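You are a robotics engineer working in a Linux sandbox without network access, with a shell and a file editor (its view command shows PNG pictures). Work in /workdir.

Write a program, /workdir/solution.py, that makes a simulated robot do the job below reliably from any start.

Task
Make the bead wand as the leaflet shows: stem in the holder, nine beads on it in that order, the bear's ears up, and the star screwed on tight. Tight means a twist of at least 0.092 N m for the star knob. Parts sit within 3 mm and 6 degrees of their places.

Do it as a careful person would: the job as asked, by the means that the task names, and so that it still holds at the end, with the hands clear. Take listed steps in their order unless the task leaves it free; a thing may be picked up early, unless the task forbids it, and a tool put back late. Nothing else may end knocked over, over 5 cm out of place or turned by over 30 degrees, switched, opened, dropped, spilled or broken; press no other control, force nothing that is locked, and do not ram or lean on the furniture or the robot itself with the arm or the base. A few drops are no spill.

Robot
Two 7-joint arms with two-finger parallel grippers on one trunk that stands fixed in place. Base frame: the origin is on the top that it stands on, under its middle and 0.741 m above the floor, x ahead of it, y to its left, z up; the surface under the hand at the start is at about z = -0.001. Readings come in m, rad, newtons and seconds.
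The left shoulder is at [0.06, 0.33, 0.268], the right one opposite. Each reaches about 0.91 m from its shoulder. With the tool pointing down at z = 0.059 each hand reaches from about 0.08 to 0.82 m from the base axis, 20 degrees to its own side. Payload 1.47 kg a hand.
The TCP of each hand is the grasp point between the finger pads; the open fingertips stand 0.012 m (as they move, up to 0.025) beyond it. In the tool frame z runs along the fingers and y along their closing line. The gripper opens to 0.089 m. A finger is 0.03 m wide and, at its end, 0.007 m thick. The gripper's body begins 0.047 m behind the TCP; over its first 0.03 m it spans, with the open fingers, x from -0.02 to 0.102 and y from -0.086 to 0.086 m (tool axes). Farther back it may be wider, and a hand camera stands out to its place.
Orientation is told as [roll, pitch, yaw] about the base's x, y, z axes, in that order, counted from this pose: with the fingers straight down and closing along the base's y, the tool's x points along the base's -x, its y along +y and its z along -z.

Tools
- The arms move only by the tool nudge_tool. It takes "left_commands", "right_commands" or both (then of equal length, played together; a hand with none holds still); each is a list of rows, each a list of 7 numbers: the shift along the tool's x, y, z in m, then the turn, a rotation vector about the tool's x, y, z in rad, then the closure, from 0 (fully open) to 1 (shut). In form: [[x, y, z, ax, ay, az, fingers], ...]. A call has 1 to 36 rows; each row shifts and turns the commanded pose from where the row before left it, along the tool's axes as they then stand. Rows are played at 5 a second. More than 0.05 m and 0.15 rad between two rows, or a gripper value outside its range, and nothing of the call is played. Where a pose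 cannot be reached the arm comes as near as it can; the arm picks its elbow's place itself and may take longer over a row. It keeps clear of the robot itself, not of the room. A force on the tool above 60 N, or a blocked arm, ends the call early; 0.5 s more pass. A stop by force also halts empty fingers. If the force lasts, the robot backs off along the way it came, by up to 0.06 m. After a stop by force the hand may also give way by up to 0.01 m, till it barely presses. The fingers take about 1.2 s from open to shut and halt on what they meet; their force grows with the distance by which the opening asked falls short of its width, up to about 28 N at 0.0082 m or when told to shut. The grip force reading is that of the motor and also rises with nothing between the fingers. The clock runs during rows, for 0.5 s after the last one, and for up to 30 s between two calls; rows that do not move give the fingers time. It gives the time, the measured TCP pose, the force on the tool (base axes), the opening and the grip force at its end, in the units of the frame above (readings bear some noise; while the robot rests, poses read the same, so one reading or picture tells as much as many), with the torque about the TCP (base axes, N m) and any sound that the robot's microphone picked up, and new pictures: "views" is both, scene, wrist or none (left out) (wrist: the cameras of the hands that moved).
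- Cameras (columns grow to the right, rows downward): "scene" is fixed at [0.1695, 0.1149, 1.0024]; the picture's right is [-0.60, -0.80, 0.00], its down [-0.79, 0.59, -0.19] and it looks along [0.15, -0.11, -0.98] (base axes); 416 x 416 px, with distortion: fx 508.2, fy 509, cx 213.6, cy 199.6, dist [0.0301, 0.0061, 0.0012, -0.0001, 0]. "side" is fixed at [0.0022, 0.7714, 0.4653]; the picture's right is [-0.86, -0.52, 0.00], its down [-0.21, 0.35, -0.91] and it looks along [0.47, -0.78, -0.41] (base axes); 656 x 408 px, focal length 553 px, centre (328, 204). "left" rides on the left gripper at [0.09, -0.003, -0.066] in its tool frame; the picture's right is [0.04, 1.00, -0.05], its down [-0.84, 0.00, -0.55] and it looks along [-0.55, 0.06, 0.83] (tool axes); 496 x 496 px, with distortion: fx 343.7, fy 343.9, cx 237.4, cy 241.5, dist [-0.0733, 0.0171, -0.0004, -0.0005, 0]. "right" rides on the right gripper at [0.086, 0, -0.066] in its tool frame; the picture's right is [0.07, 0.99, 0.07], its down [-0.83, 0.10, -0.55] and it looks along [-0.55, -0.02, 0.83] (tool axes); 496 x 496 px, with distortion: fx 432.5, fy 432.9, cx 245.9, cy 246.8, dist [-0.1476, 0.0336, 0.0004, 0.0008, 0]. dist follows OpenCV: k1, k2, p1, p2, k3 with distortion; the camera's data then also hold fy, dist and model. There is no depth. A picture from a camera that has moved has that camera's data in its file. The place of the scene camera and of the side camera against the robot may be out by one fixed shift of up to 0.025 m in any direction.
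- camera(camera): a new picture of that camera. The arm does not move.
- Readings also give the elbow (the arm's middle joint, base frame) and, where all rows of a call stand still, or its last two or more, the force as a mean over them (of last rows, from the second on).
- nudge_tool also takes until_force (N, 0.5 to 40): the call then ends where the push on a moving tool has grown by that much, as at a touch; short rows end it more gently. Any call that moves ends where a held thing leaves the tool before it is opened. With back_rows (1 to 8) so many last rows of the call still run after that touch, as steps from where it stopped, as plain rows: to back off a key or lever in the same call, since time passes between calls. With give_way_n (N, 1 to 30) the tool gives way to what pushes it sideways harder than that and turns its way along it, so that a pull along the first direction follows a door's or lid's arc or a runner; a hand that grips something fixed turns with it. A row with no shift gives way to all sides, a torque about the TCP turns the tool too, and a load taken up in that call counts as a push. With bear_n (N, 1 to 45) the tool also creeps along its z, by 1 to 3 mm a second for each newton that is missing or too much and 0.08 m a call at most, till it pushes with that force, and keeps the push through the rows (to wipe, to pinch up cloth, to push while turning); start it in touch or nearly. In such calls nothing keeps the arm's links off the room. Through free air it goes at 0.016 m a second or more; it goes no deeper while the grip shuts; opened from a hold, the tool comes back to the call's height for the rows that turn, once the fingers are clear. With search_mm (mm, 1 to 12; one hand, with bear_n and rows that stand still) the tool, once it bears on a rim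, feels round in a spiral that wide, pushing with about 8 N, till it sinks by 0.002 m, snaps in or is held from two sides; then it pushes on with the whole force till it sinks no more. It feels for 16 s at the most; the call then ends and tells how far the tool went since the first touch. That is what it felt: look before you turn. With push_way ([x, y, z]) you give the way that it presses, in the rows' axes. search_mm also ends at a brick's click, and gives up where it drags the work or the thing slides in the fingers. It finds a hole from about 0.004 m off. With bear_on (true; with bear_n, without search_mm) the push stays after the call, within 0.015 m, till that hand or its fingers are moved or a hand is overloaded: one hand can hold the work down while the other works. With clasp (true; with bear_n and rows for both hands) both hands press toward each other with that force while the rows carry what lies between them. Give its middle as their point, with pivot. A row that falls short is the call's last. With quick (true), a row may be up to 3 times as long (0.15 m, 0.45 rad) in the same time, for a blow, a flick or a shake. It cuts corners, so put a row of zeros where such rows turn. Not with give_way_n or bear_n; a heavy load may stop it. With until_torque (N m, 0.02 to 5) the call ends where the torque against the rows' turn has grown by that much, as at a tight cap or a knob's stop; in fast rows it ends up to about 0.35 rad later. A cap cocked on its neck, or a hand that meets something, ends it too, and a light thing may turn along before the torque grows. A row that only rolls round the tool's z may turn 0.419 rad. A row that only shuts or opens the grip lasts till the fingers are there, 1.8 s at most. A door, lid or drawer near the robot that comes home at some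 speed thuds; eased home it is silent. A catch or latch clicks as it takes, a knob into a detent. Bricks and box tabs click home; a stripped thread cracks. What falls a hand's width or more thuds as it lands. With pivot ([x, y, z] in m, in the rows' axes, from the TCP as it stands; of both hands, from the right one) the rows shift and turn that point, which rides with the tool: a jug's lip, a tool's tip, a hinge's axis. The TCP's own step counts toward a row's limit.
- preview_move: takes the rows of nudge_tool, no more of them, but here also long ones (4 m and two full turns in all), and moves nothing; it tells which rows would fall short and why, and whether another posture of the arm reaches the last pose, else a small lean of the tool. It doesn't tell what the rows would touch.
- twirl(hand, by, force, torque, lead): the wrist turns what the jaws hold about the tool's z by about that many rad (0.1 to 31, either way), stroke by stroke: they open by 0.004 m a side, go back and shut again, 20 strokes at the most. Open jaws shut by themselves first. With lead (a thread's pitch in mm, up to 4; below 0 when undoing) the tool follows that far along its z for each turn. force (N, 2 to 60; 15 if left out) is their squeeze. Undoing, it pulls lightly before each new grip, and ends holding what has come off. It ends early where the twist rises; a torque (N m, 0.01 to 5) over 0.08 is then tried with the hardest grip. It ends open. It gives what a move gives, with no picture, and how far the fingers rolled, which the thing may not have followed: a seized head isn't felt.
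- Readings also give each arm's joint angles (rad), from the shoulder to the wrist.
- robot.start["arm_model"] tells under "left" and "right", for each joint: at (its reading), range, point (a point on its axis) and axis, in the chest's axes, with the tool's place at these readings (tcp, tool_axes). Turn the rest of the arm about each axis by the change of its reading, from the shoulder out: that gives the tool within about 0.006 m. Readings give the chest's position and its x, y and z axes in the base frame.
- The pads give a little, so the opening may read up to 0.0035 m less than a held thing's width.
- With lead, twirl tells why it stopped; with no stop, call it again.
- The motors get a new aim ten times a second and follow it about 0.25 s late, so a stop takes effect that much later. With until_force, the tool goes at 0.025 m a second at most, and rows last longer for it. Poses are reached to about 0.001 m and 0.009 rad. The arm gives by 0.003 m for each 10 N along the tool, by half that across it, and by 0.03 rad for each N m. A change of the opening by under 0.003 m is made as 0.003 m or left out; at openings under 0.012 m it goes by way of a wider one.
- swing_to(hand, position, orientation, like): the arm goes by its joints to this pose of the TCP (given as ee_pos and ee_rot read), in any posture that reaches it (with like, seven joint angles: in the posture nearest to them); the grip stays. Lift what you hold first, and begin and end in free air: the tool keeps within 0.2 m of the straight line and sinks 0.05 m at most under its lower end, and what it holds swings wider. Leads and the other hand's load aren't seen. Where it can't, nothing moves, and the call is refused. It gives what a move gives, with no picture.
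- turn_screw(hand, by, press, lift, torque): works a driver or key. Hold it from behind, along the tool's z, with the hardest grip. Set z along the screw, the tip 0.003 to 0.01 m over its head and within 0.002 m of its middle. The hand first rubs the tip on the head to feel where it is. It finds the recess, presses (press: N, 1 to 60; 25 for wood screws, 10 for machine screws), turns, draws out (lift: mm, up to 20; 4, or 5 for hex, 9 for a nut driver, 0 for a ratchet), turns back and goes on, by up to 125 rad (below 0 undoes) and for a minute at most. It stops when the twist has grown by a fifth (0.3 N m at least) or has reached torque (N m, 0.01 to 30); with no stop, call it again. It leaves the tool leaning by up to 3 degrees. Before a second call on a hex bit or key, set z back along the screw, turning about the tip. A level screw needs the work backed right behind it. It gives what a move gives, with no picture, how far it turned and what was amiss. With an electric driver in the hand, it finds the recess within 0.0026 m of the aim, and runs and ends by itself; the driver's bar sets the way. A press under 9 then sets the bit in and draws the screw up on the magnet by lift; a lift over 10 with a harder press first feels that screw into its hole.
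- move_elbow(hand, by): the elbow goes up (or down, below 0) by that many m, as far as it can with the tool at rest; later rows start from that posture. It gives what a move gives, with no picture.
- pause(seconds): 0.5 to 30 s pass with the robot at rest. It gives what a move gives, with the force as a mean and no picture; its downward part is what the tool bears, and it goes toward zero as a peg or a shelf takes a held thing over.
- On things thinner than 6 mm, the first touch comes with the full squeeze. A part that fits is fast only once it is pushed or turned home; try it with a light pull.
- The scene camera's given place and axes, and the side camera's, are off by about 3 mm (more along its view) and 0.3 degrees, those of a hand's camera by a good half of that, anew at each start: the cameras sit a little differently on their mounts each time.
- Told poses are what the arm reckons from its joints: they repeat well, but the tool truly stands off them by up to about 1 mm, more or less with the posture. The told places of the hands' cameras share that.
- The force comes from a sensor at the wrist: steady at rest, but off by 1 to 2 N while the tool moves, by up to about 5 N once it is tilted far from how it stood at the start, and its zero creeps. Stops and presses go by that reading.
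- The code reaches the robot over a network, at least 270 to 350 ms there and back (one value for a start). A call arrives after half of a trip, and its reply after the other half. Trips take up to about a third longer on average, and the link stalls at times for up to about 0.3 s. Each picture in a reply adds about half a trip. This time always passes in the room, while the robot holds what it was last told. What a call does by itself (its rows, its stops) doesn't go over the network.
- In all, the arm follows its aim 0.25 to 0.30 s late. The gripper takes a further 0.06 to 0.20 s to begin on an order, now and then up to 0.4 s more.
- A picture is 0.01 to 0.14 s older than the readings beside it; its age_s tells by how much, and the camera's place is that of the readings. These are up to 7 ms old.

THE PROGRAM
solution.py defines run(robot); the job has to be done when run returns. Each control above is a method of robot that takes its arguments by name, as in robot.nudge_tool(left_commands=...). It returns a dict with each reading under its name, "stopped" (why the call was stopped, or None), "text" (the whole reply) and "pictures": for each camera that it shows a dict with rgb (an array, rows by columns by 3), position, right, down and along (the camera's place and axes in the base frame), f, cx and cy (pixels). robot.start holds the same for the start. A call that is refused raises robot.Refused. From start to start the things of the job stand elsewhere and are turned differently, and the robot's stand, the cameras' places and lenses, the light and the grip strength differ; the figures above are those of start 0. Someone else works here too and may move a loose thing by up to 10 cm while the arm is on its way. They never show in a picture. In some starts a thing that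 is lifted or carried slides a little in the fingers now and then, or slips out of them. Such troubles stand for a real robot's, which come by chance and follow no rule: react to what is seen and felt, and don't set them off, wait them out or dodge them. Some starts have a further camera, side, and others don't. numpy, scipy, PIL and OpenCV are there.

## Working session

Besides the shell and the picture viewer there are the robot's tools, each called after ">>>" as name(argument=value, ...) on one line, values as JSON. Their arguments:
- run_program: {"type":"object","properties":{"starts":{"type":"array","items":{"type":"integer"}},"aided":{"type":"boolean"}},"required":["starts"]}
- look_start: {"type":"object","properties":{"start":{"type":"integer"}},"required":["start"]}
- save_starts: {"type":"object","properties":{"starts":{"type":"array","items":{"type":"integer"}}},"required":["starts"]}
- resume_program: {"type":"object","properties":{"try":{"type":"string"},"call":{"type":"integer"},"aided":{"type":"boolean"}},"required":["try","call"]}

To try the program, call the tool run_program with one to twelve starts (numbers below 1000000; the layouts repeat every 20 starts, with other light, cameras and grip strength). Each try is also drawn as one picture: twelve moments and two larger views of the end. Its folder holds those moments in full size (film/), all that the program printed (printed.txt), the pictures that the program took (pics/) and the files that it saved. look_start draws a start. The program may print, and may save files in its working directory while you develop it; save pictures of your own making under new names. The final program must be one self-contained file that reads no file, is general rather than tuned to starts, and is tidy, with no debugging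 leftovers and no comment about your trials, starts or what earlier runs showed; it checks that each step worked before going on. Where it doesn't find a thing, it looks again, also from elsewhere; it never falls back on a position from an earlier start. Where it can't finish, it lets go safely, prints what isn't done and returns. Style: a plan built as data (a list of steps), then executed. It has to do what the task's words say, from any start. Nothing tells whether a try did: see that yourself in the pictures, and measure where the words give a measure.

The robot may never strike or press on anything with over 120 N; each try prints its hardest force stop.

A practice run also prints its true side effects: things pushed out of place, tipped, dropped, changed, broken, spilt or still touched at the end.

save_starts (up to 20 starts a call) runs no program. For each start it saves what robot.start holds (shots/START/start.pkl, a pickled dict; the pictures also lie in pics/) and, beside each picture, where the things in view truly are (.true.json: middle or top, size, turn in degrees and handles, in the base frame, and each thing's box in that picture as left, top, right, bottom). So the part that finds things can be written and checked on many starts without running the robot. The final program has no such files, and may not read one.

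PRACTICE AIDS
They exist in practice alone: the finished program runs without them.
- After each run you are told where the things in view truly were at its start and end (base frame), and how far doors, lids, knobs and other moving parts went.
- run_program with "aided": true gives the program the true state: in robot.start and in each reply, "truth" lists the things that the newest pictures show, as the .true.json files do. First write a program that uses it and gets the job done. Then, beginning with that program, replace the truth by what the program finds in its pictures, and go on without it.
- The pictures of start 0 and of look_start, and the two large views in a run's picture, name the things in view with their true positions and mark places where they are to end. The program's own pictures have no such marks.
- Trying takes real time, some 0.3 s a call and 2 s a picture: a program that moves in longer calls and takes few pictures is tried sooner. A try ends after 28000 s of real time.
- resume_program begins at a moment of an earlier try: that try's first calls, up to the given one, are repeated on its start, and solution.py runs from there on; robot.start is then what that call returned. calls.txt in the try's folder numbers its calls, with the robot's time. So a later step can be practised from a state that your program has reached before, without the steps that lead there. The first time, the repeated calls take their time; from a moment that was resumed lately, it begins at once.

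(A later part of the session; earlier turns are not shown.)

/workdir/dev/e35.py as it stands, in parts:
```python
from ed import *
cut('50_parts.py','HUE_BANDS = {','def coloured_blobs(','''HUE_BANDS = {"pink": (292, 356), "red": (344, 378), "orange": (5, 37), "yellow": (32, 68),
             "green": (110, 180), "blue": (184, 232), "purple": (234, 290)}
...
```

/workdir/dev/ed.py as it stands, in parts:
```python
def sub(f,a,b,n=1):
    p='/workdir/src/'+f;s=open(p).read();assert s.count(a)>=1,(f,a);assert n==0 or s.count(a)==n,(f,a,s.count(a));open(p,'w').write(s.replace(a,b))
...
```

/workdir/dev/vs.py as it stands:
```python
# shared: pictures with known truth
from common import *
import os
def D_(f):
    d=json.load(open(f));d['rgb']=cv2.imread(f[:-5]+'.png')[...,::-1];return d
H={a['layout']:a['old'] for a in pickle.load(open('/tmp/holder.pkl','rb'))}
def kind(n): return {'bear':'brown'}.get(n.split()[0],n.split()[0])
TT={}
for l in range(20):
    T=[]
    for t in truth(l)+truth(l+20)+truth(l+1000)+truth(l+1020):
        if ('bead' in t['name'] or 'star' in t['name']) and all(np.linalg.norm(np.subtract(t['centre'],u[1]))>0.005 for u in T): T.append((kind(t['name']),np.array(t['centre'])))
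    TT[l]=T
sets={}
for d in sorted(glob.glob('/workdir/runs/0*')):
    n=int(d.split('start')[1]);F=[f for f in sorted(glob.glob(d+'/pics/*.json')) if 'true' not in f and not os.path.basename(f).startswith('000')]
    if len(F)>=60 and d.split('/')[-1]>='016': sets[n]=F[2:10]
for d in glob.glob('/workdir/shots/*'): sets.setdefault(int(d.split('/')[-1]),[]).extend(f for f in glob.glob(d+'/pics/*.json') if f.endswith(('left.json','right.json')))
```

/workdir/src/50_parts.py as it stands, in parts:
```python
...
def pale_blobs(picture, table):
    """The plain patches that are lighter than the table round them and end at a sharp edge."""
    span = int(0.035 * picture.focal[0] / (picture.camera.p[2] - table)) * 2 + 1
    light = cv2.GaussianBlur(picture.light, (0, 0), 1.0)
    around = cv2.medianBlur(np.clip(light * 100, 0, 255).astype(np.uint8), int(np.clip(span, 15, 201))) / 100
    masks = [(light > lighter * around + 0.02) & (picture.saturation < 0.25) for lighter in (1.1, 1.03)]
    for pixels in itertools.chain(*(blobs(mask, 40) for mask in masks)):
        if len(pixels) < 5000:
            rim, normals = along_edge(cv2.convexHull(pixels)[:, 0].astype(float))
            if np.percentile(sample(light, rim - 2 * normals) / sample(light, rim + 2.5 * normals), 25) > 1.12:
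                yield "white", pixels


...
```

```bash
cd /workdir && cat dev/t21.py dev/vf.py dev/ed.py
```

```text
from vs import *
exec(src().replace("np.eye(3)), hue))\n    return things","np.eye(3)), hue));things[-1].d=(width,span/width,solid)\n    return things"))
S={};wrong=[];miss=[];W=[];false={}
for n,F in sorted(sets.items()):
    v=H[n%20];s=v[4];table=v[2]-HOLDER_HEIGHT*s
    for f in F:
        P=Picture(D_(f));seen=spot_things(P,table,s)
        for x in seen:
            if all(norm(x.place-c)>0.012 for k,c in TT[n%20]) and (x.place-v[:3])@heading(v[3])<0.13: false[x.kind]=false.get(x.kind,0)+1
        for k,c in TT[n%20]:
            t=unit(P.camera.p-c)
            if not P.inside(P.project(c),0.03/P.pixel_size(c)) or t[2]<0.7 or P.project(c)[1]>270: continue
            m=[x for x in seen if norm(x.place-c)<0.012]
            px=P.project(ring(c,t,0.0055*s,24));sat=np.median(sample(P.saturation,px))
            if m and m[0].kind!=k: wrong.append((n,k,m[0].kind,round(m[0].hue)))
            if m: S.setdefault(k,[]).append((HUES.get(k,47)+wrap(m[0].hue-HUES.get(k,47),360),sat,*m[0].d))
            im=draw(P,[],P.project(c),0.025/P.pixel_size(c),100)
            if k=='white': W.append((np.median(sample(P.light,P.project(ring(c+UP*.005,UP,0.0058*s))))/np.median(sample(P.light,P.project(ring(c,t,0.018*s)))),n,len(m),im))
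            if not m: miss.append((f'{n} {k}',im))
print(len(sets),'wrong',len(wrong),[w for w in wrong if w[1:3]!=('red','orange')],'false',false,'miss',len(miss))
for k,a in S.items(): a=np.array(a);print(k,len(a),np.percentile(a,[0,1,99,100],axis=0).T.round(2).tolist())
W.sort(key=lambda w:w[0]);print(np.percentile([w[0] for w in W],[0,1,5,25,50,100]))
M=[(f'{w[1]} {w[0]:.2f} {w[2]}',w[3]) for w in W[:13]]+miss[:39]
sheet([m[1] for m in M],13,'/workdir/out/s.png',[m[0] for m in M])
from common import *
import sys,os
exec(src())
def P_(f):
    d=json.load(open(f));d['rgb']=cv2.imread(f[:-5]+'.png')[...,::-1];d.setdefault('f',d.get('fx'));return Picture(d)
runs=sorted(glob.glob('/workdir/runs/'+sys.argv[1]),key=lambda d:int(d.split('start')[1]))
H={a['layout']:a['old'] for a in pickle.load(open('/tmp/holder.pkl','rb'))}
top=[];bot=[];lf=[]
for d in runs:
    n=int(d.split('start')[1]);v=H[n%20];s=v[4];foot=v[:3]-UP*SOCKET_DEPTH*s;bear=foot+UP*s*(SHOULDER+.0096+3*.0144+.0096)
    Ps=[P_(f) for f in sorted(glob.glob(d+'/pics/*.json')) if 'true' not in f and ('left' in f or 'right' in f) and not os.path.basename(f).startswith('000')]
    C=[]
    for P in Ps:
        t=unit(P.camera.p-bear)
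        if P.depth(bear)>0.05 and P.inside(P.project(bear),40) and shows_colour(P,'brown',bear,0.012*s) and norm(P.camera.p-bear)<0.3: C.append((t[2]+2*norm(P.camera.p-bear),P))
    C.sort(key=lambda c:c[0])
    def rect(P,c,w,h,px):
        t=unit(P.camera.p-c);r=unit(np.cross(UP,t));u=np.cross(t,r)
        g=c+np.linspace(-w,w,px)[None,:,None]*r+np.linspace(h,-h,int(px*h/w))[:,None,None]*u
        m=P.project(g).astype(np.float32);return cv2.remap((255*(P.rgb/255)**.75).astype(np.uint8),m[...,0],m[...,1],cv2.INTER_CUBIC)
    a=np.vstack([rect(c[1],bear+UP*.004,0.022,0.026,130) for c in (C+C)[:2]]);cv2.putText(a,str(n),(2,12),0,.45,(255,0,0),1);top.append(a)
    P=Ps[0];k,st=find_leaflet(P,-0.005);g=np.stack(np.meshgrid(np.linspace(-.5,.5,260),np.linspace(.72,0,187)),-1)
    m=P.project(on_leaflet(st,g,-0.005)).astype(np.float32);lf.append(cv2.remap(P.rgb.astype(np.uint8),m[...,0],m[...,1],cv2.INTER_AREA))
h=len(lf)//2
cv2.imwrite('/workdir/out/s.png',np.vstack([np.hstack(top),np.hstack(lf[:h]),np.hstack(lf[h:])])[...,::-1])
def sub(f,a,b,n=1):
    p='/workdir/src/'+f;s=open(p).read();assert s.count(a)>=1,(f,a);assert n==0 or s.count(a)==n,(f,a,s.count(a));open(p,'w').write(s.replace(a,b))
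def cut(f,start,end,new):
    p='/workdir/src/'+f;s=open(p).read();i=s.index(start);j=s.index(end,i) if end else len(s);open(p,'w').write(s[:i]+new+s[j:])
```

```bash
cd /workdir/dev && python - <<'E'
from ed import *
sub('50_parts.py',"""    masks = [(light > lighter * around + 0.02) & (picture.saturation < 0.25) for lighter in (1.1, 1.03)]
""","""    pale = (light > 0.5) & (picture.saturation < 0.25)
    masks = [pale & (light > lighter * around + 0.02) for lighter in (1.1, 1.03)]
""")
E
time python t21.py; cat ../src/*.py > /tmp/new.py; diff final_v2.py /tmp/new.py
```

```text
195 wrong 0 [] false {'orange': 53, 'brown': 17, 'yellow': 18, 'star': 15, 'white': 19, 'blue': 6, 'pink': 1} miss 2
green 228 [[130.28, 131.89, 156.63, 157.78], [0.38, 0.4, 0.74, 0.76], [16.49, 16.67, 18.6, 18.67], [1.01, 1.02, 1.05, 1.07], [1.02, 1.03, 1.09, 1.15]]
pink 410 [[321.51, 323.63, 349.98, 351.55], [0.29, 0.32, 0.5, 0.52], [15.85, 16.11, 18.37, 18.62], [1.01, 1.02, 1.06, 1.13], [1.03, 1.03, 1.1, 1.11]]
purple 245 [[248.41, 253.46, 272.26, 275.08], [0.31, 0.34, 0.57, 0.59], [15.71, 15.89, 18.23, 18.96], [1.02, 1.02, 1.08, 1.11], [1.02, 1.03, 1.09, 1.1]]
red 166 [[-9.75, -8.85, 13.11, 13.66], [0.46, 0.53, 0.84, 0.87], [16.97, 17.15, 19.89, 20.07], [1.08, 1.09, 1.16, 1.16], [1.02, 1.03, 1.09, 1.1]]
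white 408 [[0.0, 0.0, 0.0, 0.0], [0.01, 0.01, 0.14, 0.15], [14.25, 14.62, 17.94, 18.1], [1.02, 1.03, 1.15, 1.16], [1.03, 1.03, 1.1, 1.13]]
star 199 [[38.06, 39.2, 54.74, 56.61], [0.46, 0.51, 0.9, 0.91], [30.09, 30.46, 33.33, 33.38], [1.18, 1.21, 1.31, 1.31], [0.85, 0.86, 0.97, 0.99]]
brown 198 [[9.68, 10.52, 28.04, 28.84], [0.41, 0.43, 0.73, 0.76], [22.01, 22.29, 25.11, 27.23], [1.02, 1.03, 1.12, 1.37], [0.91, 1.0, 1.07, 1.07]]
yellow 197 [[38.5, 38.99, 52.92, 53.54], [0.54, 0.57, 0.85, 0.89], [17.55, 17.71, 20.17, 20.59], [1.08, 1.1, 1.16, 1.17], [1.01, 1.02, 1.08, 1.09]]
blue 245 [[195.66, 199.17, 217.75, 219.31], [0.43, 0.5, 0.78, 0.8], [16.37, 16.78, 19.75, 19.96], [1.09, 1.09, 1.18, 1.2], [1.01, 1.01, 1.09, 1.11]]
orange 126 [[16.6, 16.87, 32.18, 33.62], [0.48, 0.51, 0.94, 0.95], [17.67, 18.01, 19.69, 19.74], [1.02, 1.02, 1.06, 1.07], [1.04, 1.04, 1.09, 1.1]]
[0.8955 1.0799 1.2212 1.4134 1.5348 2.0926]
650c650
<         self.vivid = (self.saturation > 0.27) & (self.saturation * self.value > 0.2)
---
>         self.vivid = (self.saturation > 0.25) & (self.saturation * self.value > 0.2)
938,939c938,947
< HUE_BANDS = {"pink": (312, 351), "red": (346, 374), "orange": (9, 35), "yellow": (35, 68),
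<              "green": (115, 175), "blue": (188, 230), "purple": (240, 290)}
---
> HUE_BANDS = {"pink": (292, 356), "red": (344, 378), "orange": (5, 37), "yellow": (32, 68),
>              "green": (110, 180), "blue": (184, 232), "purple": (234, 290)}
> 
> 
> def warm_colour(hue, saturation):
>     """Tells apart the four colours whose bands overlap."""
>     hue = wrap(hue, 360)
>     if (saturation - 0.56) / 0.1 + (hue + 10) / 8 < 0:
>         return "pink"
>     return "red" if hue < 15 else "orange" if hue < 35.5 else "yellow"
1016c1024
<     coloured = inks[:, 1] > 0.25
---
>     coloured = inks[:, 1] > 0.22
1046c1054,1056
<     for pixels in blobs((light > 1.1 * around + 0.02) & (picture.saturation < 0.25), 40):
---
>     pale = (light > 0.5) & (picture.saturation < 0.25)
>     masks = [pale & (light > lighter * around + 0.02) for lighter in (1.1, 1.03)]
>     for pixels in itertools.chain(*(blobs(mask, 40) for mask in masks)):
1072,1074c1082,1083
<         if kind in ("pink", "red"):
<             strength = np.median(picture.saturation[pixels[:, 1], pixels[:, 0]])
<             kind = "red" if (strength - 0.56) / 0.1 + wrap(hue - 350, 360) / 8 > 0 else "pink"
---
>         if kind in ("pink", "red", "orange", "yellow"):
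>             kind = warm_colour(hue, np.median(picture.saturation[pixels[:, 1], pixels[:, 0]]))
1440c1449
<             if marks < 7:
---
>             if marks < 6:
1486,1487c1495
<                     self.rest = stem
<                     self.room.small.update({part: box(stem, *np.multiply(part, self.scale)) for part in REST})
---
>                     self.place_rest(stem)
1491a1500,1507
> 
>     def place_rest(self, frame):
>         """Notes the stem's rest, and forgets the pieces of it that were taken for beads."""
>         self.rest = frame
>         self.room.small.update({part: box(frame, *np.multiply(part, self.scale)) for part in REST})
>         for thing in self.things:
>             if self.room.small[REST[0]].distance(level(thing.place) + UP * self.room.table) < 0.005:
>                 del self.room.small[thing]
real	1m40.614s
user	1m40.240s
sys	0m0.528s
```

```bash
cd /workdir && cat src/*.py > solution.py && python -c "import solution" && awk 'length>120' solution.py | wc -l && cp solution.py dev/final_v3.py && python -m pyflakes solution.py 2>&1 | head; cd dev && python vf.py '031*'
```

```text
0
python3.13: No module named pyflakes
```

View /workdir/out/s.png

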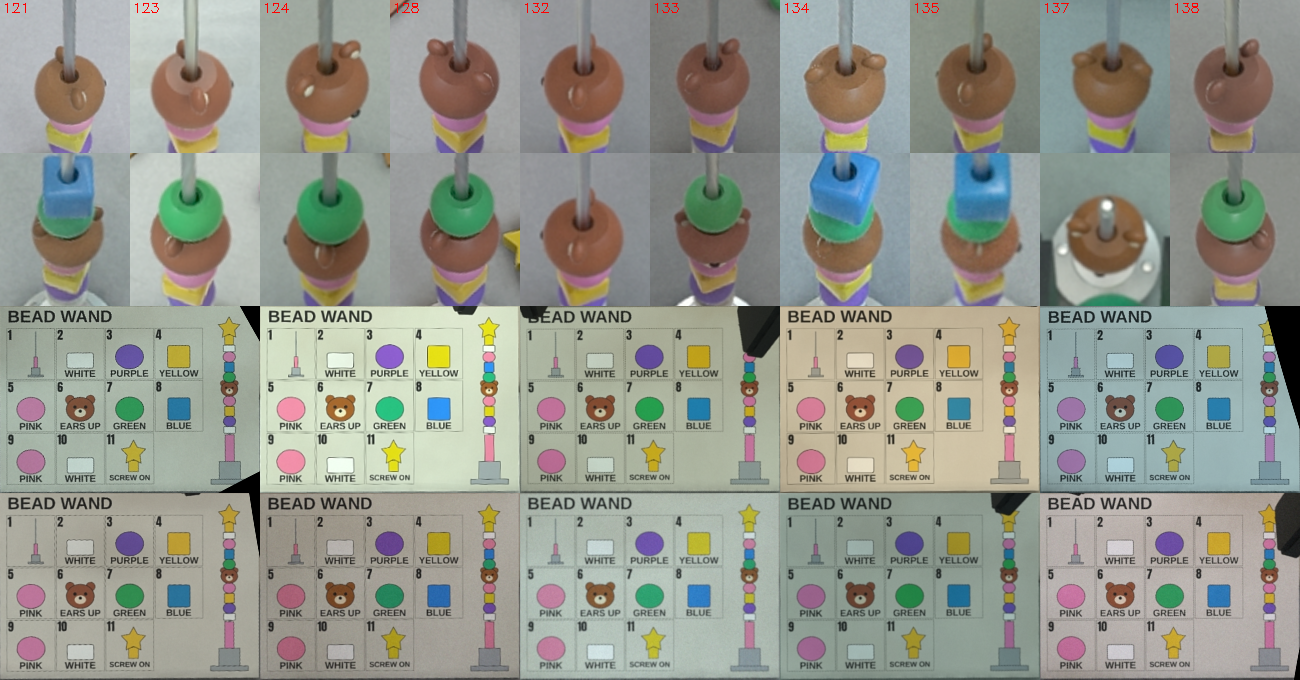

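>>> run_program(starts=[140,141,142,143,144,145,146,147,148,149])

```text
start 140: the program ran to its end; ended at 885 s after 454 calls; force stops 0; side effects: none; picture: runs/037_start140/film.png
truly, at the start (base frame, m): wand stem middle [0.48, 0.205, 0.016], turned -5.0 degrees; white ring bead middle [0.322, 0.332, 0.004], turned 7.0 degrees; purple round bead middle [0.332, 0.049, 0.006], turned -154.0 degrees; yellow cube bead middle [0.195, -0.117, 0.006], turned 55.0 degrees; pink round bead middle [0.349, 0.225, 0.006], turned 83.0 degrees; bear head bead middle [0.247, -0.003, 0.009], turned -62.0 degrees; green round bead middle [0.383, 0.135, 0.006], turned 154.0 degrees; blue cube bead middle [0.353, -0.028, 0.006], turned -56.0 degrees; pink round bead middle [0.48, -0.261, 0.006], turned 77.0 degrees; white ring bead middle [0.328, 0.15, 0.004], turned -42.0 degrees; star knob middle [0.43, -0.037, 0.005], turned 38.0 degrees; red cube bead middle [0.402, 0.246, 0.006], turned -98.0 degrees; wand leaflet middle [0.629, 0.007, 0.134], turned -99.0 degrees; orange round bead middle [0.258, -0.142, 0.006], turned -139.0 degrees
truly, at the end (base frame, m): wand stem middle [0.369, 0.048, 0.11], turned -100.0 degrees; white ring bead middle [0.369, 0.048, 0.201], turned -86.0 degrees; purple round bead middle [0.369, 0.048, 0.092], turned -176.0 degrees; yellow cube bead middle [0.369, 0.048, 0.107], turned 89.0 degrees; pink round bead middle [0.369, 0.048, 0.122], turned 36.0 degrees; bear head bead middle [0.369, 0.048, 0.14], turned -90.0 degrees; green round bead middle [0.369, 0.048, 0.158], turned 130.0 degrees; blue cube bead middle [0.368, 0.048, 0.173], turned -69.0 degrees; pink round bead middle [0.369, 0.049, 0.188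], turned 111.0 degrees; white ring bead middle [0.369, 0.048, 0.08], turned -41.0 degrees; star knob middle [0.369, 0.048, 0.227], turned 13.0 degrees; red cube bead middle [0.402, 0.246, 0.006], turned -98.0 degrees; orange round bead middle [0.258, -0.142, 0.006], turned -139.0 degrees
The star is tightened with 0.140 N m.
The bead wand is finished.

start 141: the program ran to its end; ended at 868 s after 452 calls; force stops 0; side effects: none; picture: runs/037_start141/film.png
truly, at the start (base frame, m): wand stem middle [0.39, -0.011, 0.007], turned 3.0 degrees; white ring bead middle [0.423, -0.224, -0.005], turned 52.0 degrees; purple round bead middle [0.116, -0.567, -0.002], turned 116.0 degrees; yellow cube bead middle [0.273, -0.233, -0.002], turned -10.0 degrees; pink round bead middle [0.266, -0.27, -0.002], turned 116.0 degrees; bear head bead middle [0.387, -0.159, 0.0], turned -53.0 degrees; green round bead middle [0.377, -0.479, -0.002], turned 47.0 degrees; blue cube bead middle [0.283, -0.04, -0.002], turned -65.0 degrees; pink round bead middle [0.288, 0.066, -0.002], turned -116.0 degrees; white ring bead middle [0.188, -0.181, -0.005], turned -174.0 degrees; star knob middle [0.261, -0.47, -0.004], turned 21.0 degrees; wand leaflet middle [0.575, -0.176, 0.129], turned -88.0 degrees; red cube bead middle [0.301, 0.004, -0.002], turned -109.0 degrees; orange round bead middle [0.249, -0.397, -0.002], turned -158.0 degrees; yellow lidded tub middle [0.637, -0.633, 0.022], turned -52.0 degrees; white lidded tub middle [0.615, 0.238, 0.022], turned -81.0 degrees
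truly, at the end (base frame, m): wand stem middle [0.311, -0.186, 0.1], turned -88.0 degrees; white ring bead middle [0.311, -0.186, 0.07], turned 41.0 degrees; purple round bead middle [0.311, -0.186, 0.082], turned -149.0 degrees; yellow cube bead middle [0.311, -0.186, 0.097], turned 23.0 degrees; pink round bead middle [0.312, -0.187, 0.112], turned 126.0 degrees; bear head bead middle [0.311, -0.186, 0.129], turned -19.0 degrees; green round bead middle [0.311, -0.187, 0.147], turned 86.0 degrees; blue cube bead middle [0.311, -0.187, 0.161], turned -45.0 degrees; pink round bead middle [0.311, -0.186, 0.176], turned -79.0 degrees; white ring bead middle [0.311, -0.187, 0.189], turned -167.0 degrees; star knob middle [0.311, -0.186, 0.215], turned 142.0 degrees; orange round bead middle [0.249, -0.397, -0.002], turned -158.0 degrees
The star is tightened with 0.143 N m.
The bead wand is finished.

start 142: the program ran to its end; ended at 893 s after 453 calls; force stops 0; side effects: none; picture: runs/037_start142/film.png
truly, at the start (base frame, m): wand stem middle [0.351, 0.206, 0.011], turned 17.0 degrees; white ring bead middle [0.102, 0.243, -0.002], turned -10.0 degrees; purple round bead middle [0.381, -0.093, 0.001], turned 127.0 degrees; yellow cube bead middle [0.299, 0.134, 0.001], turned -156.0 degrees; pink round bead middle [0.402, 0.011, 0.001], turned -20.0 degrees; bear head bead middle [0.416, -0.105, 0.003], turned 44.0 degrees; green round bead middle [0.347, -0.041, 0.001], turned 121.0 degrees; blue cube bead middle [0.173, 0.198, 0.001], turned -3.0 degrees; pink round bead middle [0.246, 0.089, 0.001], turned 119.0 degrees; white ring bead middle [0.297, -0.296, -0.002], turned 103.0 degrees; star knob middle [0.533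, -0.225, -0.001], turned 105.0 degrees; orange round bead middle [0.297, -0.2, 0.001], turned -137.0 degrees; wand leaflet middle [0.567, 0.083, 0.126], turned -76.0 degrees; red cube bead middle [0.26, 0.201, 0.001], turned -77.0 degrees; yellow lidded tub middle [0.731, -0.368, 0.022], turned -89.0 degrees; white lidded tub middle [0.505, 0.491, 0.022], turned -117.0 degrees
truly, at the end (base frame, m): wand stem middle [0.312, 0.018, 0.104], turned 102.0 degrees; white ring bead middle [0.311, 0.018, 0.073], turned 6.0 degrees; purple round bead middle [0.312, 0.017, 0.086], turned 125.0 degrees; yellow cube bead middle [0.312, 0.018, 0.1], turned 156.0 degrees; pink round bead middle [0.312, 0.018, 0.115], turned -17.0 degrees; bear head bead middle [0.311, 0.018, 0.133], turned 17.0 degrees; green round bead middle [0.312, 0.018, 0.15], turned 103.0 degrees; blue cube bead middle [0.312, 0.018, 0.165], turned -3.0 degrees; pink round bead middle [0.311, 0.018, 0.18], turned 133.0 degrees; white ring bead middle [0.311, 0.018, 0.193], turned -168.0 degrees; star knob middle [0.312, 0.018, 0.219], turned 64.0 degrees; red cube bead middle [0.26, 0.201, 0.001], turned -77.0 degrees; orange round bead middle [0.297, -0.2, 0.001], turned -137.0 degrees
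thread bead 4: the pink part is no longer where it was
The star is tightened with 0.143 N m.
The bead wand is finished.

start 143: the program ran to its end; ended at 888 s after 438 calls; force stops 0; side effects: none; picture: runs/037_start143/film.png
truly, at the start (base frame, m): wand stem middle [0.392, 0.171, 0.012], turned 3.0 degrees; white ring bead middle [0.259, 0.012, -0.002], turned -144.0 degrees; purple round bead middle [0.297, -0.112, 0.001], turned 134.0 degrees; yellow cube bead middle [0.29, -0.275, 0.001], turned 9.0 degrees; pink round bead middle [0.247, 0.084, 0.001], turned 6.0 degrees; bear head bead middle [0.379, 0.338, 0.004], turned -79.0 degrees; green round bead middle [0.37, 0.006, 0.001], turned -143.0 degrees; blue cube bead middle [0.209, 0.342, 0.001], turned 37.0 degrees; pink round bead middle [0.428, 0.037, 0.001], turned -151.0 degrees; white ring bead middle [0.309, -0.352, -0.002], turned -73.0 degrees; star knob middle [0.353, -0.318, -0.001], turned -95.0 degrees; wand leaflet middle [0.568, 0.026, 0.119], turned -89.0 degrees; red cube bead middle [0.296, 0.192, 0.001], turned -89.0 degrees; orange round bead middle [0.257, -0.2, 0.001], turned -104.0 degrees; white lidded tub middle [0.617, 0.421, 0.022], turned -78.0 degrees; yellow lidded tub middle [0.642, -0.441, 0.022], turned -98.0 degrees
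truly, at the end (base frame, m): wand stem middle [0.314, -0.001, 0.116], turned -88.0 degrees; white ring bead middle [0.313, -0.001, 0.081], turned -108.0 degrees; purple round bead middle [0.314, -0.002, 0.095], turned 178.0 degrees; yellow cube bead middle [0.314, -0.001, 0.112], turned -47.0 degrees; pink round bead middle [0.313, -0.002, 0.129], turned 14.0 degrees; bear head bead middle [0.313, -0.002, 0.148], turned -121.0 degrees; green round bead middle [0.314, -0.002, 0.168], turned -153.0 degrees; blue cube bead middle [0.313, -0.002, 0.185], turned 90.0 degrees; pink round bead middle [0.313, -0.001, 0.201], turned -152.0 degrees; white ring bead middle [0.313, -0.001, 0.215], turned 20.0 degrees; star knob middle [0.314, -0.001, 0.245], turned 17.0 degrees; orange round bead middle [0.257, -0.2, 0.001], turned -104.0 degrees; red cube bead middle [0.296, 0.192, 0.001], turned -89.0 degrees
The star is tightened with 0.147 N m.
The bead wand is finished.

start 144: the program ran to its end; ended at 850 s after 437 calls; force stops 0; side effects: none; picture: runs/037_start144/film.png
truly, at the start (base frame, m): wand stem middle [0.376, 0.181, 0.012], turned 14.0 degrees; white ring bead middle [0.213, 0.032, -0.002], turned -131.0 degrees; purple round bead middle [0.324, -0.094, 0.001], turned 95.0 degrees; yellow cube bead middle [0.27, 0.229, 0.001], turned 22.0 degrees; pink round bead middle [0.39, 0.022, 0.001], turned 66.0 degrees; bear head bead middle [0.173, -0.07, 0.004], turned -92.0 degrees; green round bead middle [0.266, -0.017, 0.001], turned -162.0 degrees; blue cube bead middle [0.409, -0.205, 0.001], turned -120.0 degrees; pink round bead middle [0.308, 0.217, 0.001], turned 24.0 degrees; white ring bead middle [0.368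, -0.085, -0.002], turned -12.0 degrees; star knob middle [0.414, -0.276, 0.0], turned -75.0 degrees; orange round bead middle [0.312, -0.216, 0.001], turned -128.0 degrees; red cube bead middle [0.275, 0.181, 0.001], turned -34.0 degrees; wand leaflet middle [0.59, 0.058, 0.125], turned -78.0 degrees
truly, at the end (base frame, m): wand stem middle [0.329, -0.001, 0.119], turned -80.0 degrees; white ring bead middle [0.329, -0.001, 0.222], turned -79.0 degrees; purple round bead middle [0.329, -0.001, 0.099], turned 77.0 degrees; yellow cube bead middle [0.329, 0.0, 0.116], turned -47.0 degrees; pink round bead middle [0.33, -0.001, 0.133], turned 133.0 degrees; bear head bead middle [0.329, -0.001, 0.153], turned -99.0 degrees; green round bead middle [0.329, 0.0, 0.173], turned 144.0 degrees; blue cube bead middle [0.329, -0.001, 0.19], turned -115.0 degrees; pink round bead middle [0.329, -0.001, 0.208], turned -47.0 degrees; white ring bead middle [0.329, -0.001, 0.084], turned -12.0 degrees; star knob middle [0.329, -0.001, 0.252], turned -167.0 degrees; orange round bead middle [0.312, -0.216, 0.001], turned -128.0 degrees; red cube bead middle [0.275, 0.181, 0.001], turned -34.0 degrees
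The star is tightened with 0.140 N m.
The bead wand is finished.

start 145: the program ran to its end; ended at 982 s after 478 calls; force stops 0; side effects: none; picture: runs/037_start145/film.png
truly, at the start (base frame, m): wand stem middle [0.396, 0.19, 0.01], turned 1.0 degrees; white ring bead middle [0.237, -0.076, -0.002], turned -81.0 degrees; purple round bead middle [0.246, 0.065, 0.0], turned -63.0 degrees; yellow cube bead middle [0.055, -0.132, 0.0], turned 102.0 degrees; pink round bead middle [0.432, 0.079, 0.0], turned 150.0 degrees; bear head bead middle [0.44, 0.178, 0.003], turned -77.0 degrees; green round bead middle [0.278, 0.193, 0.0], turned -89.0 degrees; blue cube bead middle [0.157, -0.012, 0.0], turned -118.0 degrees; pink round bead middle [0.398, -0.284, 0.0], turned 35.0 degrees; white ring bead middle [0.215, -0.356, -0.002], turned -81.0 degrees; star knob middle [0.357, -0.17, -0.001], turned -153.0 degrees; wand leaflet middle [0.55, 0.025, 0.116], turned -94.0 degrees; red cube bead middle [0.311, 0.224, 0.0], turned -135.0 degrees; orange round bead middle [0.216, -0.171, 0.0], turned -139.0 degrees; white lidded tub middle [0.643, 0.414, 0.022], turned -92.0 degrees
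truly, at the end (base frame, m): wand stem middle [0.3, 0.025, 0.105], turned -94.0 degrees; white ring bead middle [0.3, 0.025, 0.074], turned -48.0 degrees; purple round bead middle [0.3, 0.025, 0.086], turned -59.0 degrees; pink round bead middle [0.3, 0.024, 0.117], turned 33.0 degrees; bear head bead middle [0.3, 0.024, 0.134], turned -102.0 degrees; green round bead middle [0.299, 0.024, 0.152], turned -85.0 degrees; blue cube bead middle [0.299, 0.024, 0.167], turned -138.0 degrees; pink round bead middle [0.3, 0.024, 0.182], turned 82.0 degrees; white ring bead middle [0.3, 0.024, 0.195], turned -107.0 degrees; star knob middle [0.3, 0.025, 0.222], turned 81.0 degrees; red cube bead middle [0.311, 0.224, 0.0], turned -135.0 degrees; orange round bead middle [0.216, -0.171, 0.0], turned -139.0 degrees
The star is tightened with 0.153 N m.
The bead wand is finished.

start 146: the program ran to its end; ended at 960 s after 486 calls; force stops 0; side effects: none; picture: runs/037_start146/film.png
truly, at the start (base frame, m): wand stem middle [0.452, 0.09, 0.009], turned -8.0 degrees; white ring bead middle [0.497, 0.199, -0.003], turned -148.0 degrees; purple round bead middle [0.304, -0.129, -0.001], turned 71.0 degrees; yellow cube bead middle [0.263, -0.017, -0.001], turned 167.0 degrees; pink round bead middle [0.428, -0.217, -0.001], turned 67.0 degrees; bear head bead middle [0.457, -0.079, 0.002], turned 52.0 degrees; green round bead middle [0.292, 0.198, -0.001], turned 15.0 degrees; blue cube bead middle [0.176, -0.308, -0.001], turned 105.0 degrees; pink round bead middle [0.282, 0.046, -0.001], turned -12.0 degrees; white ring bead middle [0.369, 0.003, -0.003], turned -92.0 degrees; star knob middle [0.377, -0.139, -0.002], turned 87.0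 degrees; red cube bead middle [0.36, 0.143, -0.001], turned -102.0 degrees; wand leaflet middle [0.604, -0.124, 0.126], turned -98.0 degrees; orange round bead middle [0.229, -0.254, -0.001], turned -79.0 degrees; white lidded tub middle [0.71, 0.292, 0.021], turned -87.0 degrees; pink lidded tub middle [0.726, 0.389, 0.021], turned -81.0 degrees
truly, at the end (base frame, m): wand stem middle [0.344, -0.068, 0.104], turned -99.0 degrees; white ring bead middle [0.344, -0.067, 0.194], turned 149.0 degrees; purple round bead middle [0.345, -0.067, 0.086], turned 59.0 degrees; yellow cube bead middle [0.344, -0.068, 0.101], turned 177.0 degrees; pink round bead middle [0.344, -0.068, 0.181], turned 61.0 degrees; bear head bead middle [0.344, -0.067, 0.134], turned 175.0 degrees; green round bead middle [0.344, -0.067, 0.151], turned -85.0 degrees; blue cube bead middle [0.344, -0.068, 0.166], turned 106.0 degrees; pink round bead middle [0.345, -0.067, 0.116], turned -14.0 degrees; white ring bead middle [0.345, -0.067, 0.073], turned -85.0 degrees; star knob middle [0.344, -0.068, 0.221], turned 44.0 degrees; orange round bead middle [0.229, -0.254, -0.001], turned -79.0 degrees
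thread bead 4: the fingers didn't close on the pink part
The star is tightened with 0.149 N m.
The bead wand is finished.

start 147: the program ran to its end; ended at 851 s after 427 calls; force stops 0; side effects: none; picture: runs/037_start147/film.png
truly, at the start (base frame, m): wand stem middle [0.407, 0.165, 0.017], turned 59.0 degrees; white ring bead middle [0.247, 0.226, 0.003], turned -120.0 degrees; purple round bead middle [0.463, 0.089, 0.006], turned -170.0 degrees; yellow cube bead middle [0.401, -0.073, 0.006], turned -138.0 degrees; pink round bead middle [0.465, -0.104, 0.006], turned -141.0 degrees; bear head bead middle [0.336, -0.292, 0.009], turned 160.0 degrees; green round bead middle [0.342, -0.142, 0.006], turned -178.0 degrees; blue cube bead middle [0.396, -0.009, 0.006], turned 124.0 degrees; pink round bead middle [0.276, -0.077, 0.006], turned -78.0 degrees; white ring bead middle [0.302, 0.07, 0.003], turned -152.0 degrees; star knob middle [0.339, -0.233, 0.005], turned 69.0 degrees; wand leaflet middle [0.602, 0.016, 0.124], turned -84.0 degrees; red cube bead middle [0.311, 0.174, 0.006], turned -49.0 degrees; orange round bead middle [0.282, -0.226, 0.006], turned -47.0 degrees; white lidded tub middle [0.616, 0.429, 0.029], turned -76.0 degrees
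truly, at the end (base frame, m): wand stem middle [0.341, -0.012, 0.12], turned -83.0 degrees; white ring bead middle [0.341, -0.012, 0.219], turned 165.0 degrees; purple round bead middle [0.34, -0.012, 0.1], turned -171.0 degrees; yellow cube bead middle [0.341, -0.012, 0.116], turned -137.0 degrees; pink round bead middle [0.341, -0.012, 0.205], turned -148.0 degrees; bear head bead middle [0.34, -0.012, 0.152], turned -134.0 degrees; green round bead middle [0.34, -0.012, 0.172], turned -157.0 degrees; blue cube bead middle [0.34, -0.012, 0.188], turned 42.0 degrees; pink round bead middle [0.34, -0.012, 0.133], turned -81.0 degrees; white ring bead middle [0.341, -0.012, 0.086], turned -128.0 degrees; star knob middle [0.341, -0.012, 0.248], turned 113.0 degrees; orange round bead middle [0.282, -0.226, 0.006], turned -47.0 degrees; red cube bead middle [0.311, 0.174, 0.006], turned -49.0 degrees
The star is tightened with 0.150 N m.
The bead wand is finished.

start 148: the program ran to its end; ended at 901 s after 441 calls; force stops 0; side effects: none; picture: runs/037_start148/film.png
truly, at the start (base frame, m): wand stem middle [0.296, 0.195, 0.014], turned 5.0 degrees; white ring bead middle [0.078, -0.096, 0.001], turned 72.0 degrees; purple round bead middle [0.331, -0.239, 0.003], turned 14.0 degrees; yellow cube bead middle [0.213, 0.129, 0.003], turned -112.0 degrees; pink round bead middle [0.101, -0.005, 0.003], turned 120.0 degrees; bear head bead middle [0.355, 0.307, 0.006], turned -60.0 degrees; green round bead middle [0.152, 0.063, 0.003], turned -91.0 degrees; blue cube bead middle [0.219, 0.175, 0.003], turned 85.0 degrees; pink round bead middle [0.048, 0.107, 0.003], turned -56.0 degrees; white ring bead middle [0.313, -0.042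, 0.001], turned 0.0 degrees; star knob middle [0.24, -0.055, 0.002], turned 50.0 degrees; wand leaflet middle [0.482, -0.001, 0.127], turned -84.0 degrees; orange round bead middle [0.174, -0.182, 0.003], turned -55.0 degrees; red cube bead middle [0.194, 0.23, 0.003], turned -71.0 degrees; white lidded tub middle [0.501, 0.452, 0.023], turned -67.0 degrees; pink lidded tub middle [0.492, 0.546, 0.023], turned -107.0 degrees
truly, at the end (base frame, m): wand stem middle [0.226, 0.02, 0.118], turned 95.0 degrees; white ring bead middle [0.226, 0.019, 0.217], turned 70.0 degrees; purple round bead middle [0.227, 0.019, 0.098], turned -109.0 degrees; yellow cube bead middle [0.226, 0.019, 0.114], turned -111.0 degrees; pink round bead middle [0.227, 0.019, 0.131], turned 109.0 degrees; bear head bead middle [0.226, 0.019, 0.15], turned -169.0 degrees; green round bead middle [0.226, 0.019, 0.17], turned -116.0 degrees; blue cube bead middle [0.226, 0.019, 0.187], turned 110.0 degrees; pink round bead middle [0.226, 0.02, 0.203], turned -81.0 degrees; white ring bead middle [0.226, 0.02, 0.084], turned 20.0 degrees; star knob middle [0.226, 0.02, 0.246], turned 174.0 degrees; red cube bead middle [0.194, 0.23, 0.003], turned -71.0 degrees; orange round bead middle [0.174, -0.182, 0.003], turned -55.0 degrees
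The star is tightened with 0.147 N m.
The bead wand is finished.

start 149: the program ran to its end; ended at 944 s after 480 calls; force stops 0; side effects: none; picture: runs/037_start149/film.png
truly, at the start (base frame, m): wand stem middle [0.356, 0.246, 0.009], turned 6.0 degrees; white ring bead middle [0.314, -0.276, -0.004], turned -100.0 degrees; purple round bead middle [0.216, -0.178, -0.001], turned 82.0 degrees; yellow cube bead middle [0.418, 0.068, -0.001], turned -130.0 degrees; pink round bead middle [0.409, 0.389, -0.001], turned -156.0 degrees; bear head bead middle [0.166, -0.002, 0.001], turned 96.0 degrees; green round bead middle [0.322, -0.156, -0.001], turned -97.0 degrees; blue cube bead middle [0.403, 0.186, -0.001], turned -88.0 degrees; pink round bead middle [0.207, 0.036, -0.001], turned -88.0 degrees; white ring bead middle [0.169, 0.097, -0.004], turned -168.0 degrees; star knob middle [0.213, -0.025, -0.003], turned -123.0 degrees; white lidded tub middle [0.58, 0.484, 0.02], turned -100.0 degrees; wand leaflet middle [0.546, 0.136, 0.132], turned -90.0 degrees; orange round bead middle [0.2, -0.122, -0.001], turned -63.0 degrees; pink lidded tub middle [0.576, 0.583, 0.02], turned -119.0 degrees; red cube bead middle [0.247, 0.276, -0.001], turned -31.0 degrees
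truly, at the end (base frame, m): wand stem middle [0.273, 0.073, 0.104], turned -89.0 degrees; white ring bead middle [0.273, 0.073, 0.195], turned -40.0 degrees; purple round bead middle [0.273, 0.073, 0.085], turned 58.0 degrees; yellow cube bead middle [0.273, 0.073, 0.101], turned -112.0 degrees; pink round bead middle [0.273, 0.074, 0.182], turned 131.0 degrees; bear head bead middle [0.273, 0.074, 0.134], turned 72.0 degrees; green round bead middle [0.272, 0.073, 0.151], turned -96.0 degrees; blue cube bead middle [0.273, 0.073, 0.167], turned -48.0 degrees; pink round bead middle [0.273, 0.073, 0.116], turned -84.0 degrees; white ring bead middle [0.273, 0.073, 0.073], turned -137.0 degrees; star knob middle [0.273, 0.073, 0.221], turned -86.0 degrees; red cube bead middle [0.247, 0.276, -0.001], turned -31.0 degrees
thread bead 4: the fingers didn't close on the pink part
The star is tightened with 0.140 N m.
The bead wand is finished.
```

```bash
cd /workdir/dev && python vf.py '037*'
```

```text
(no output)
```

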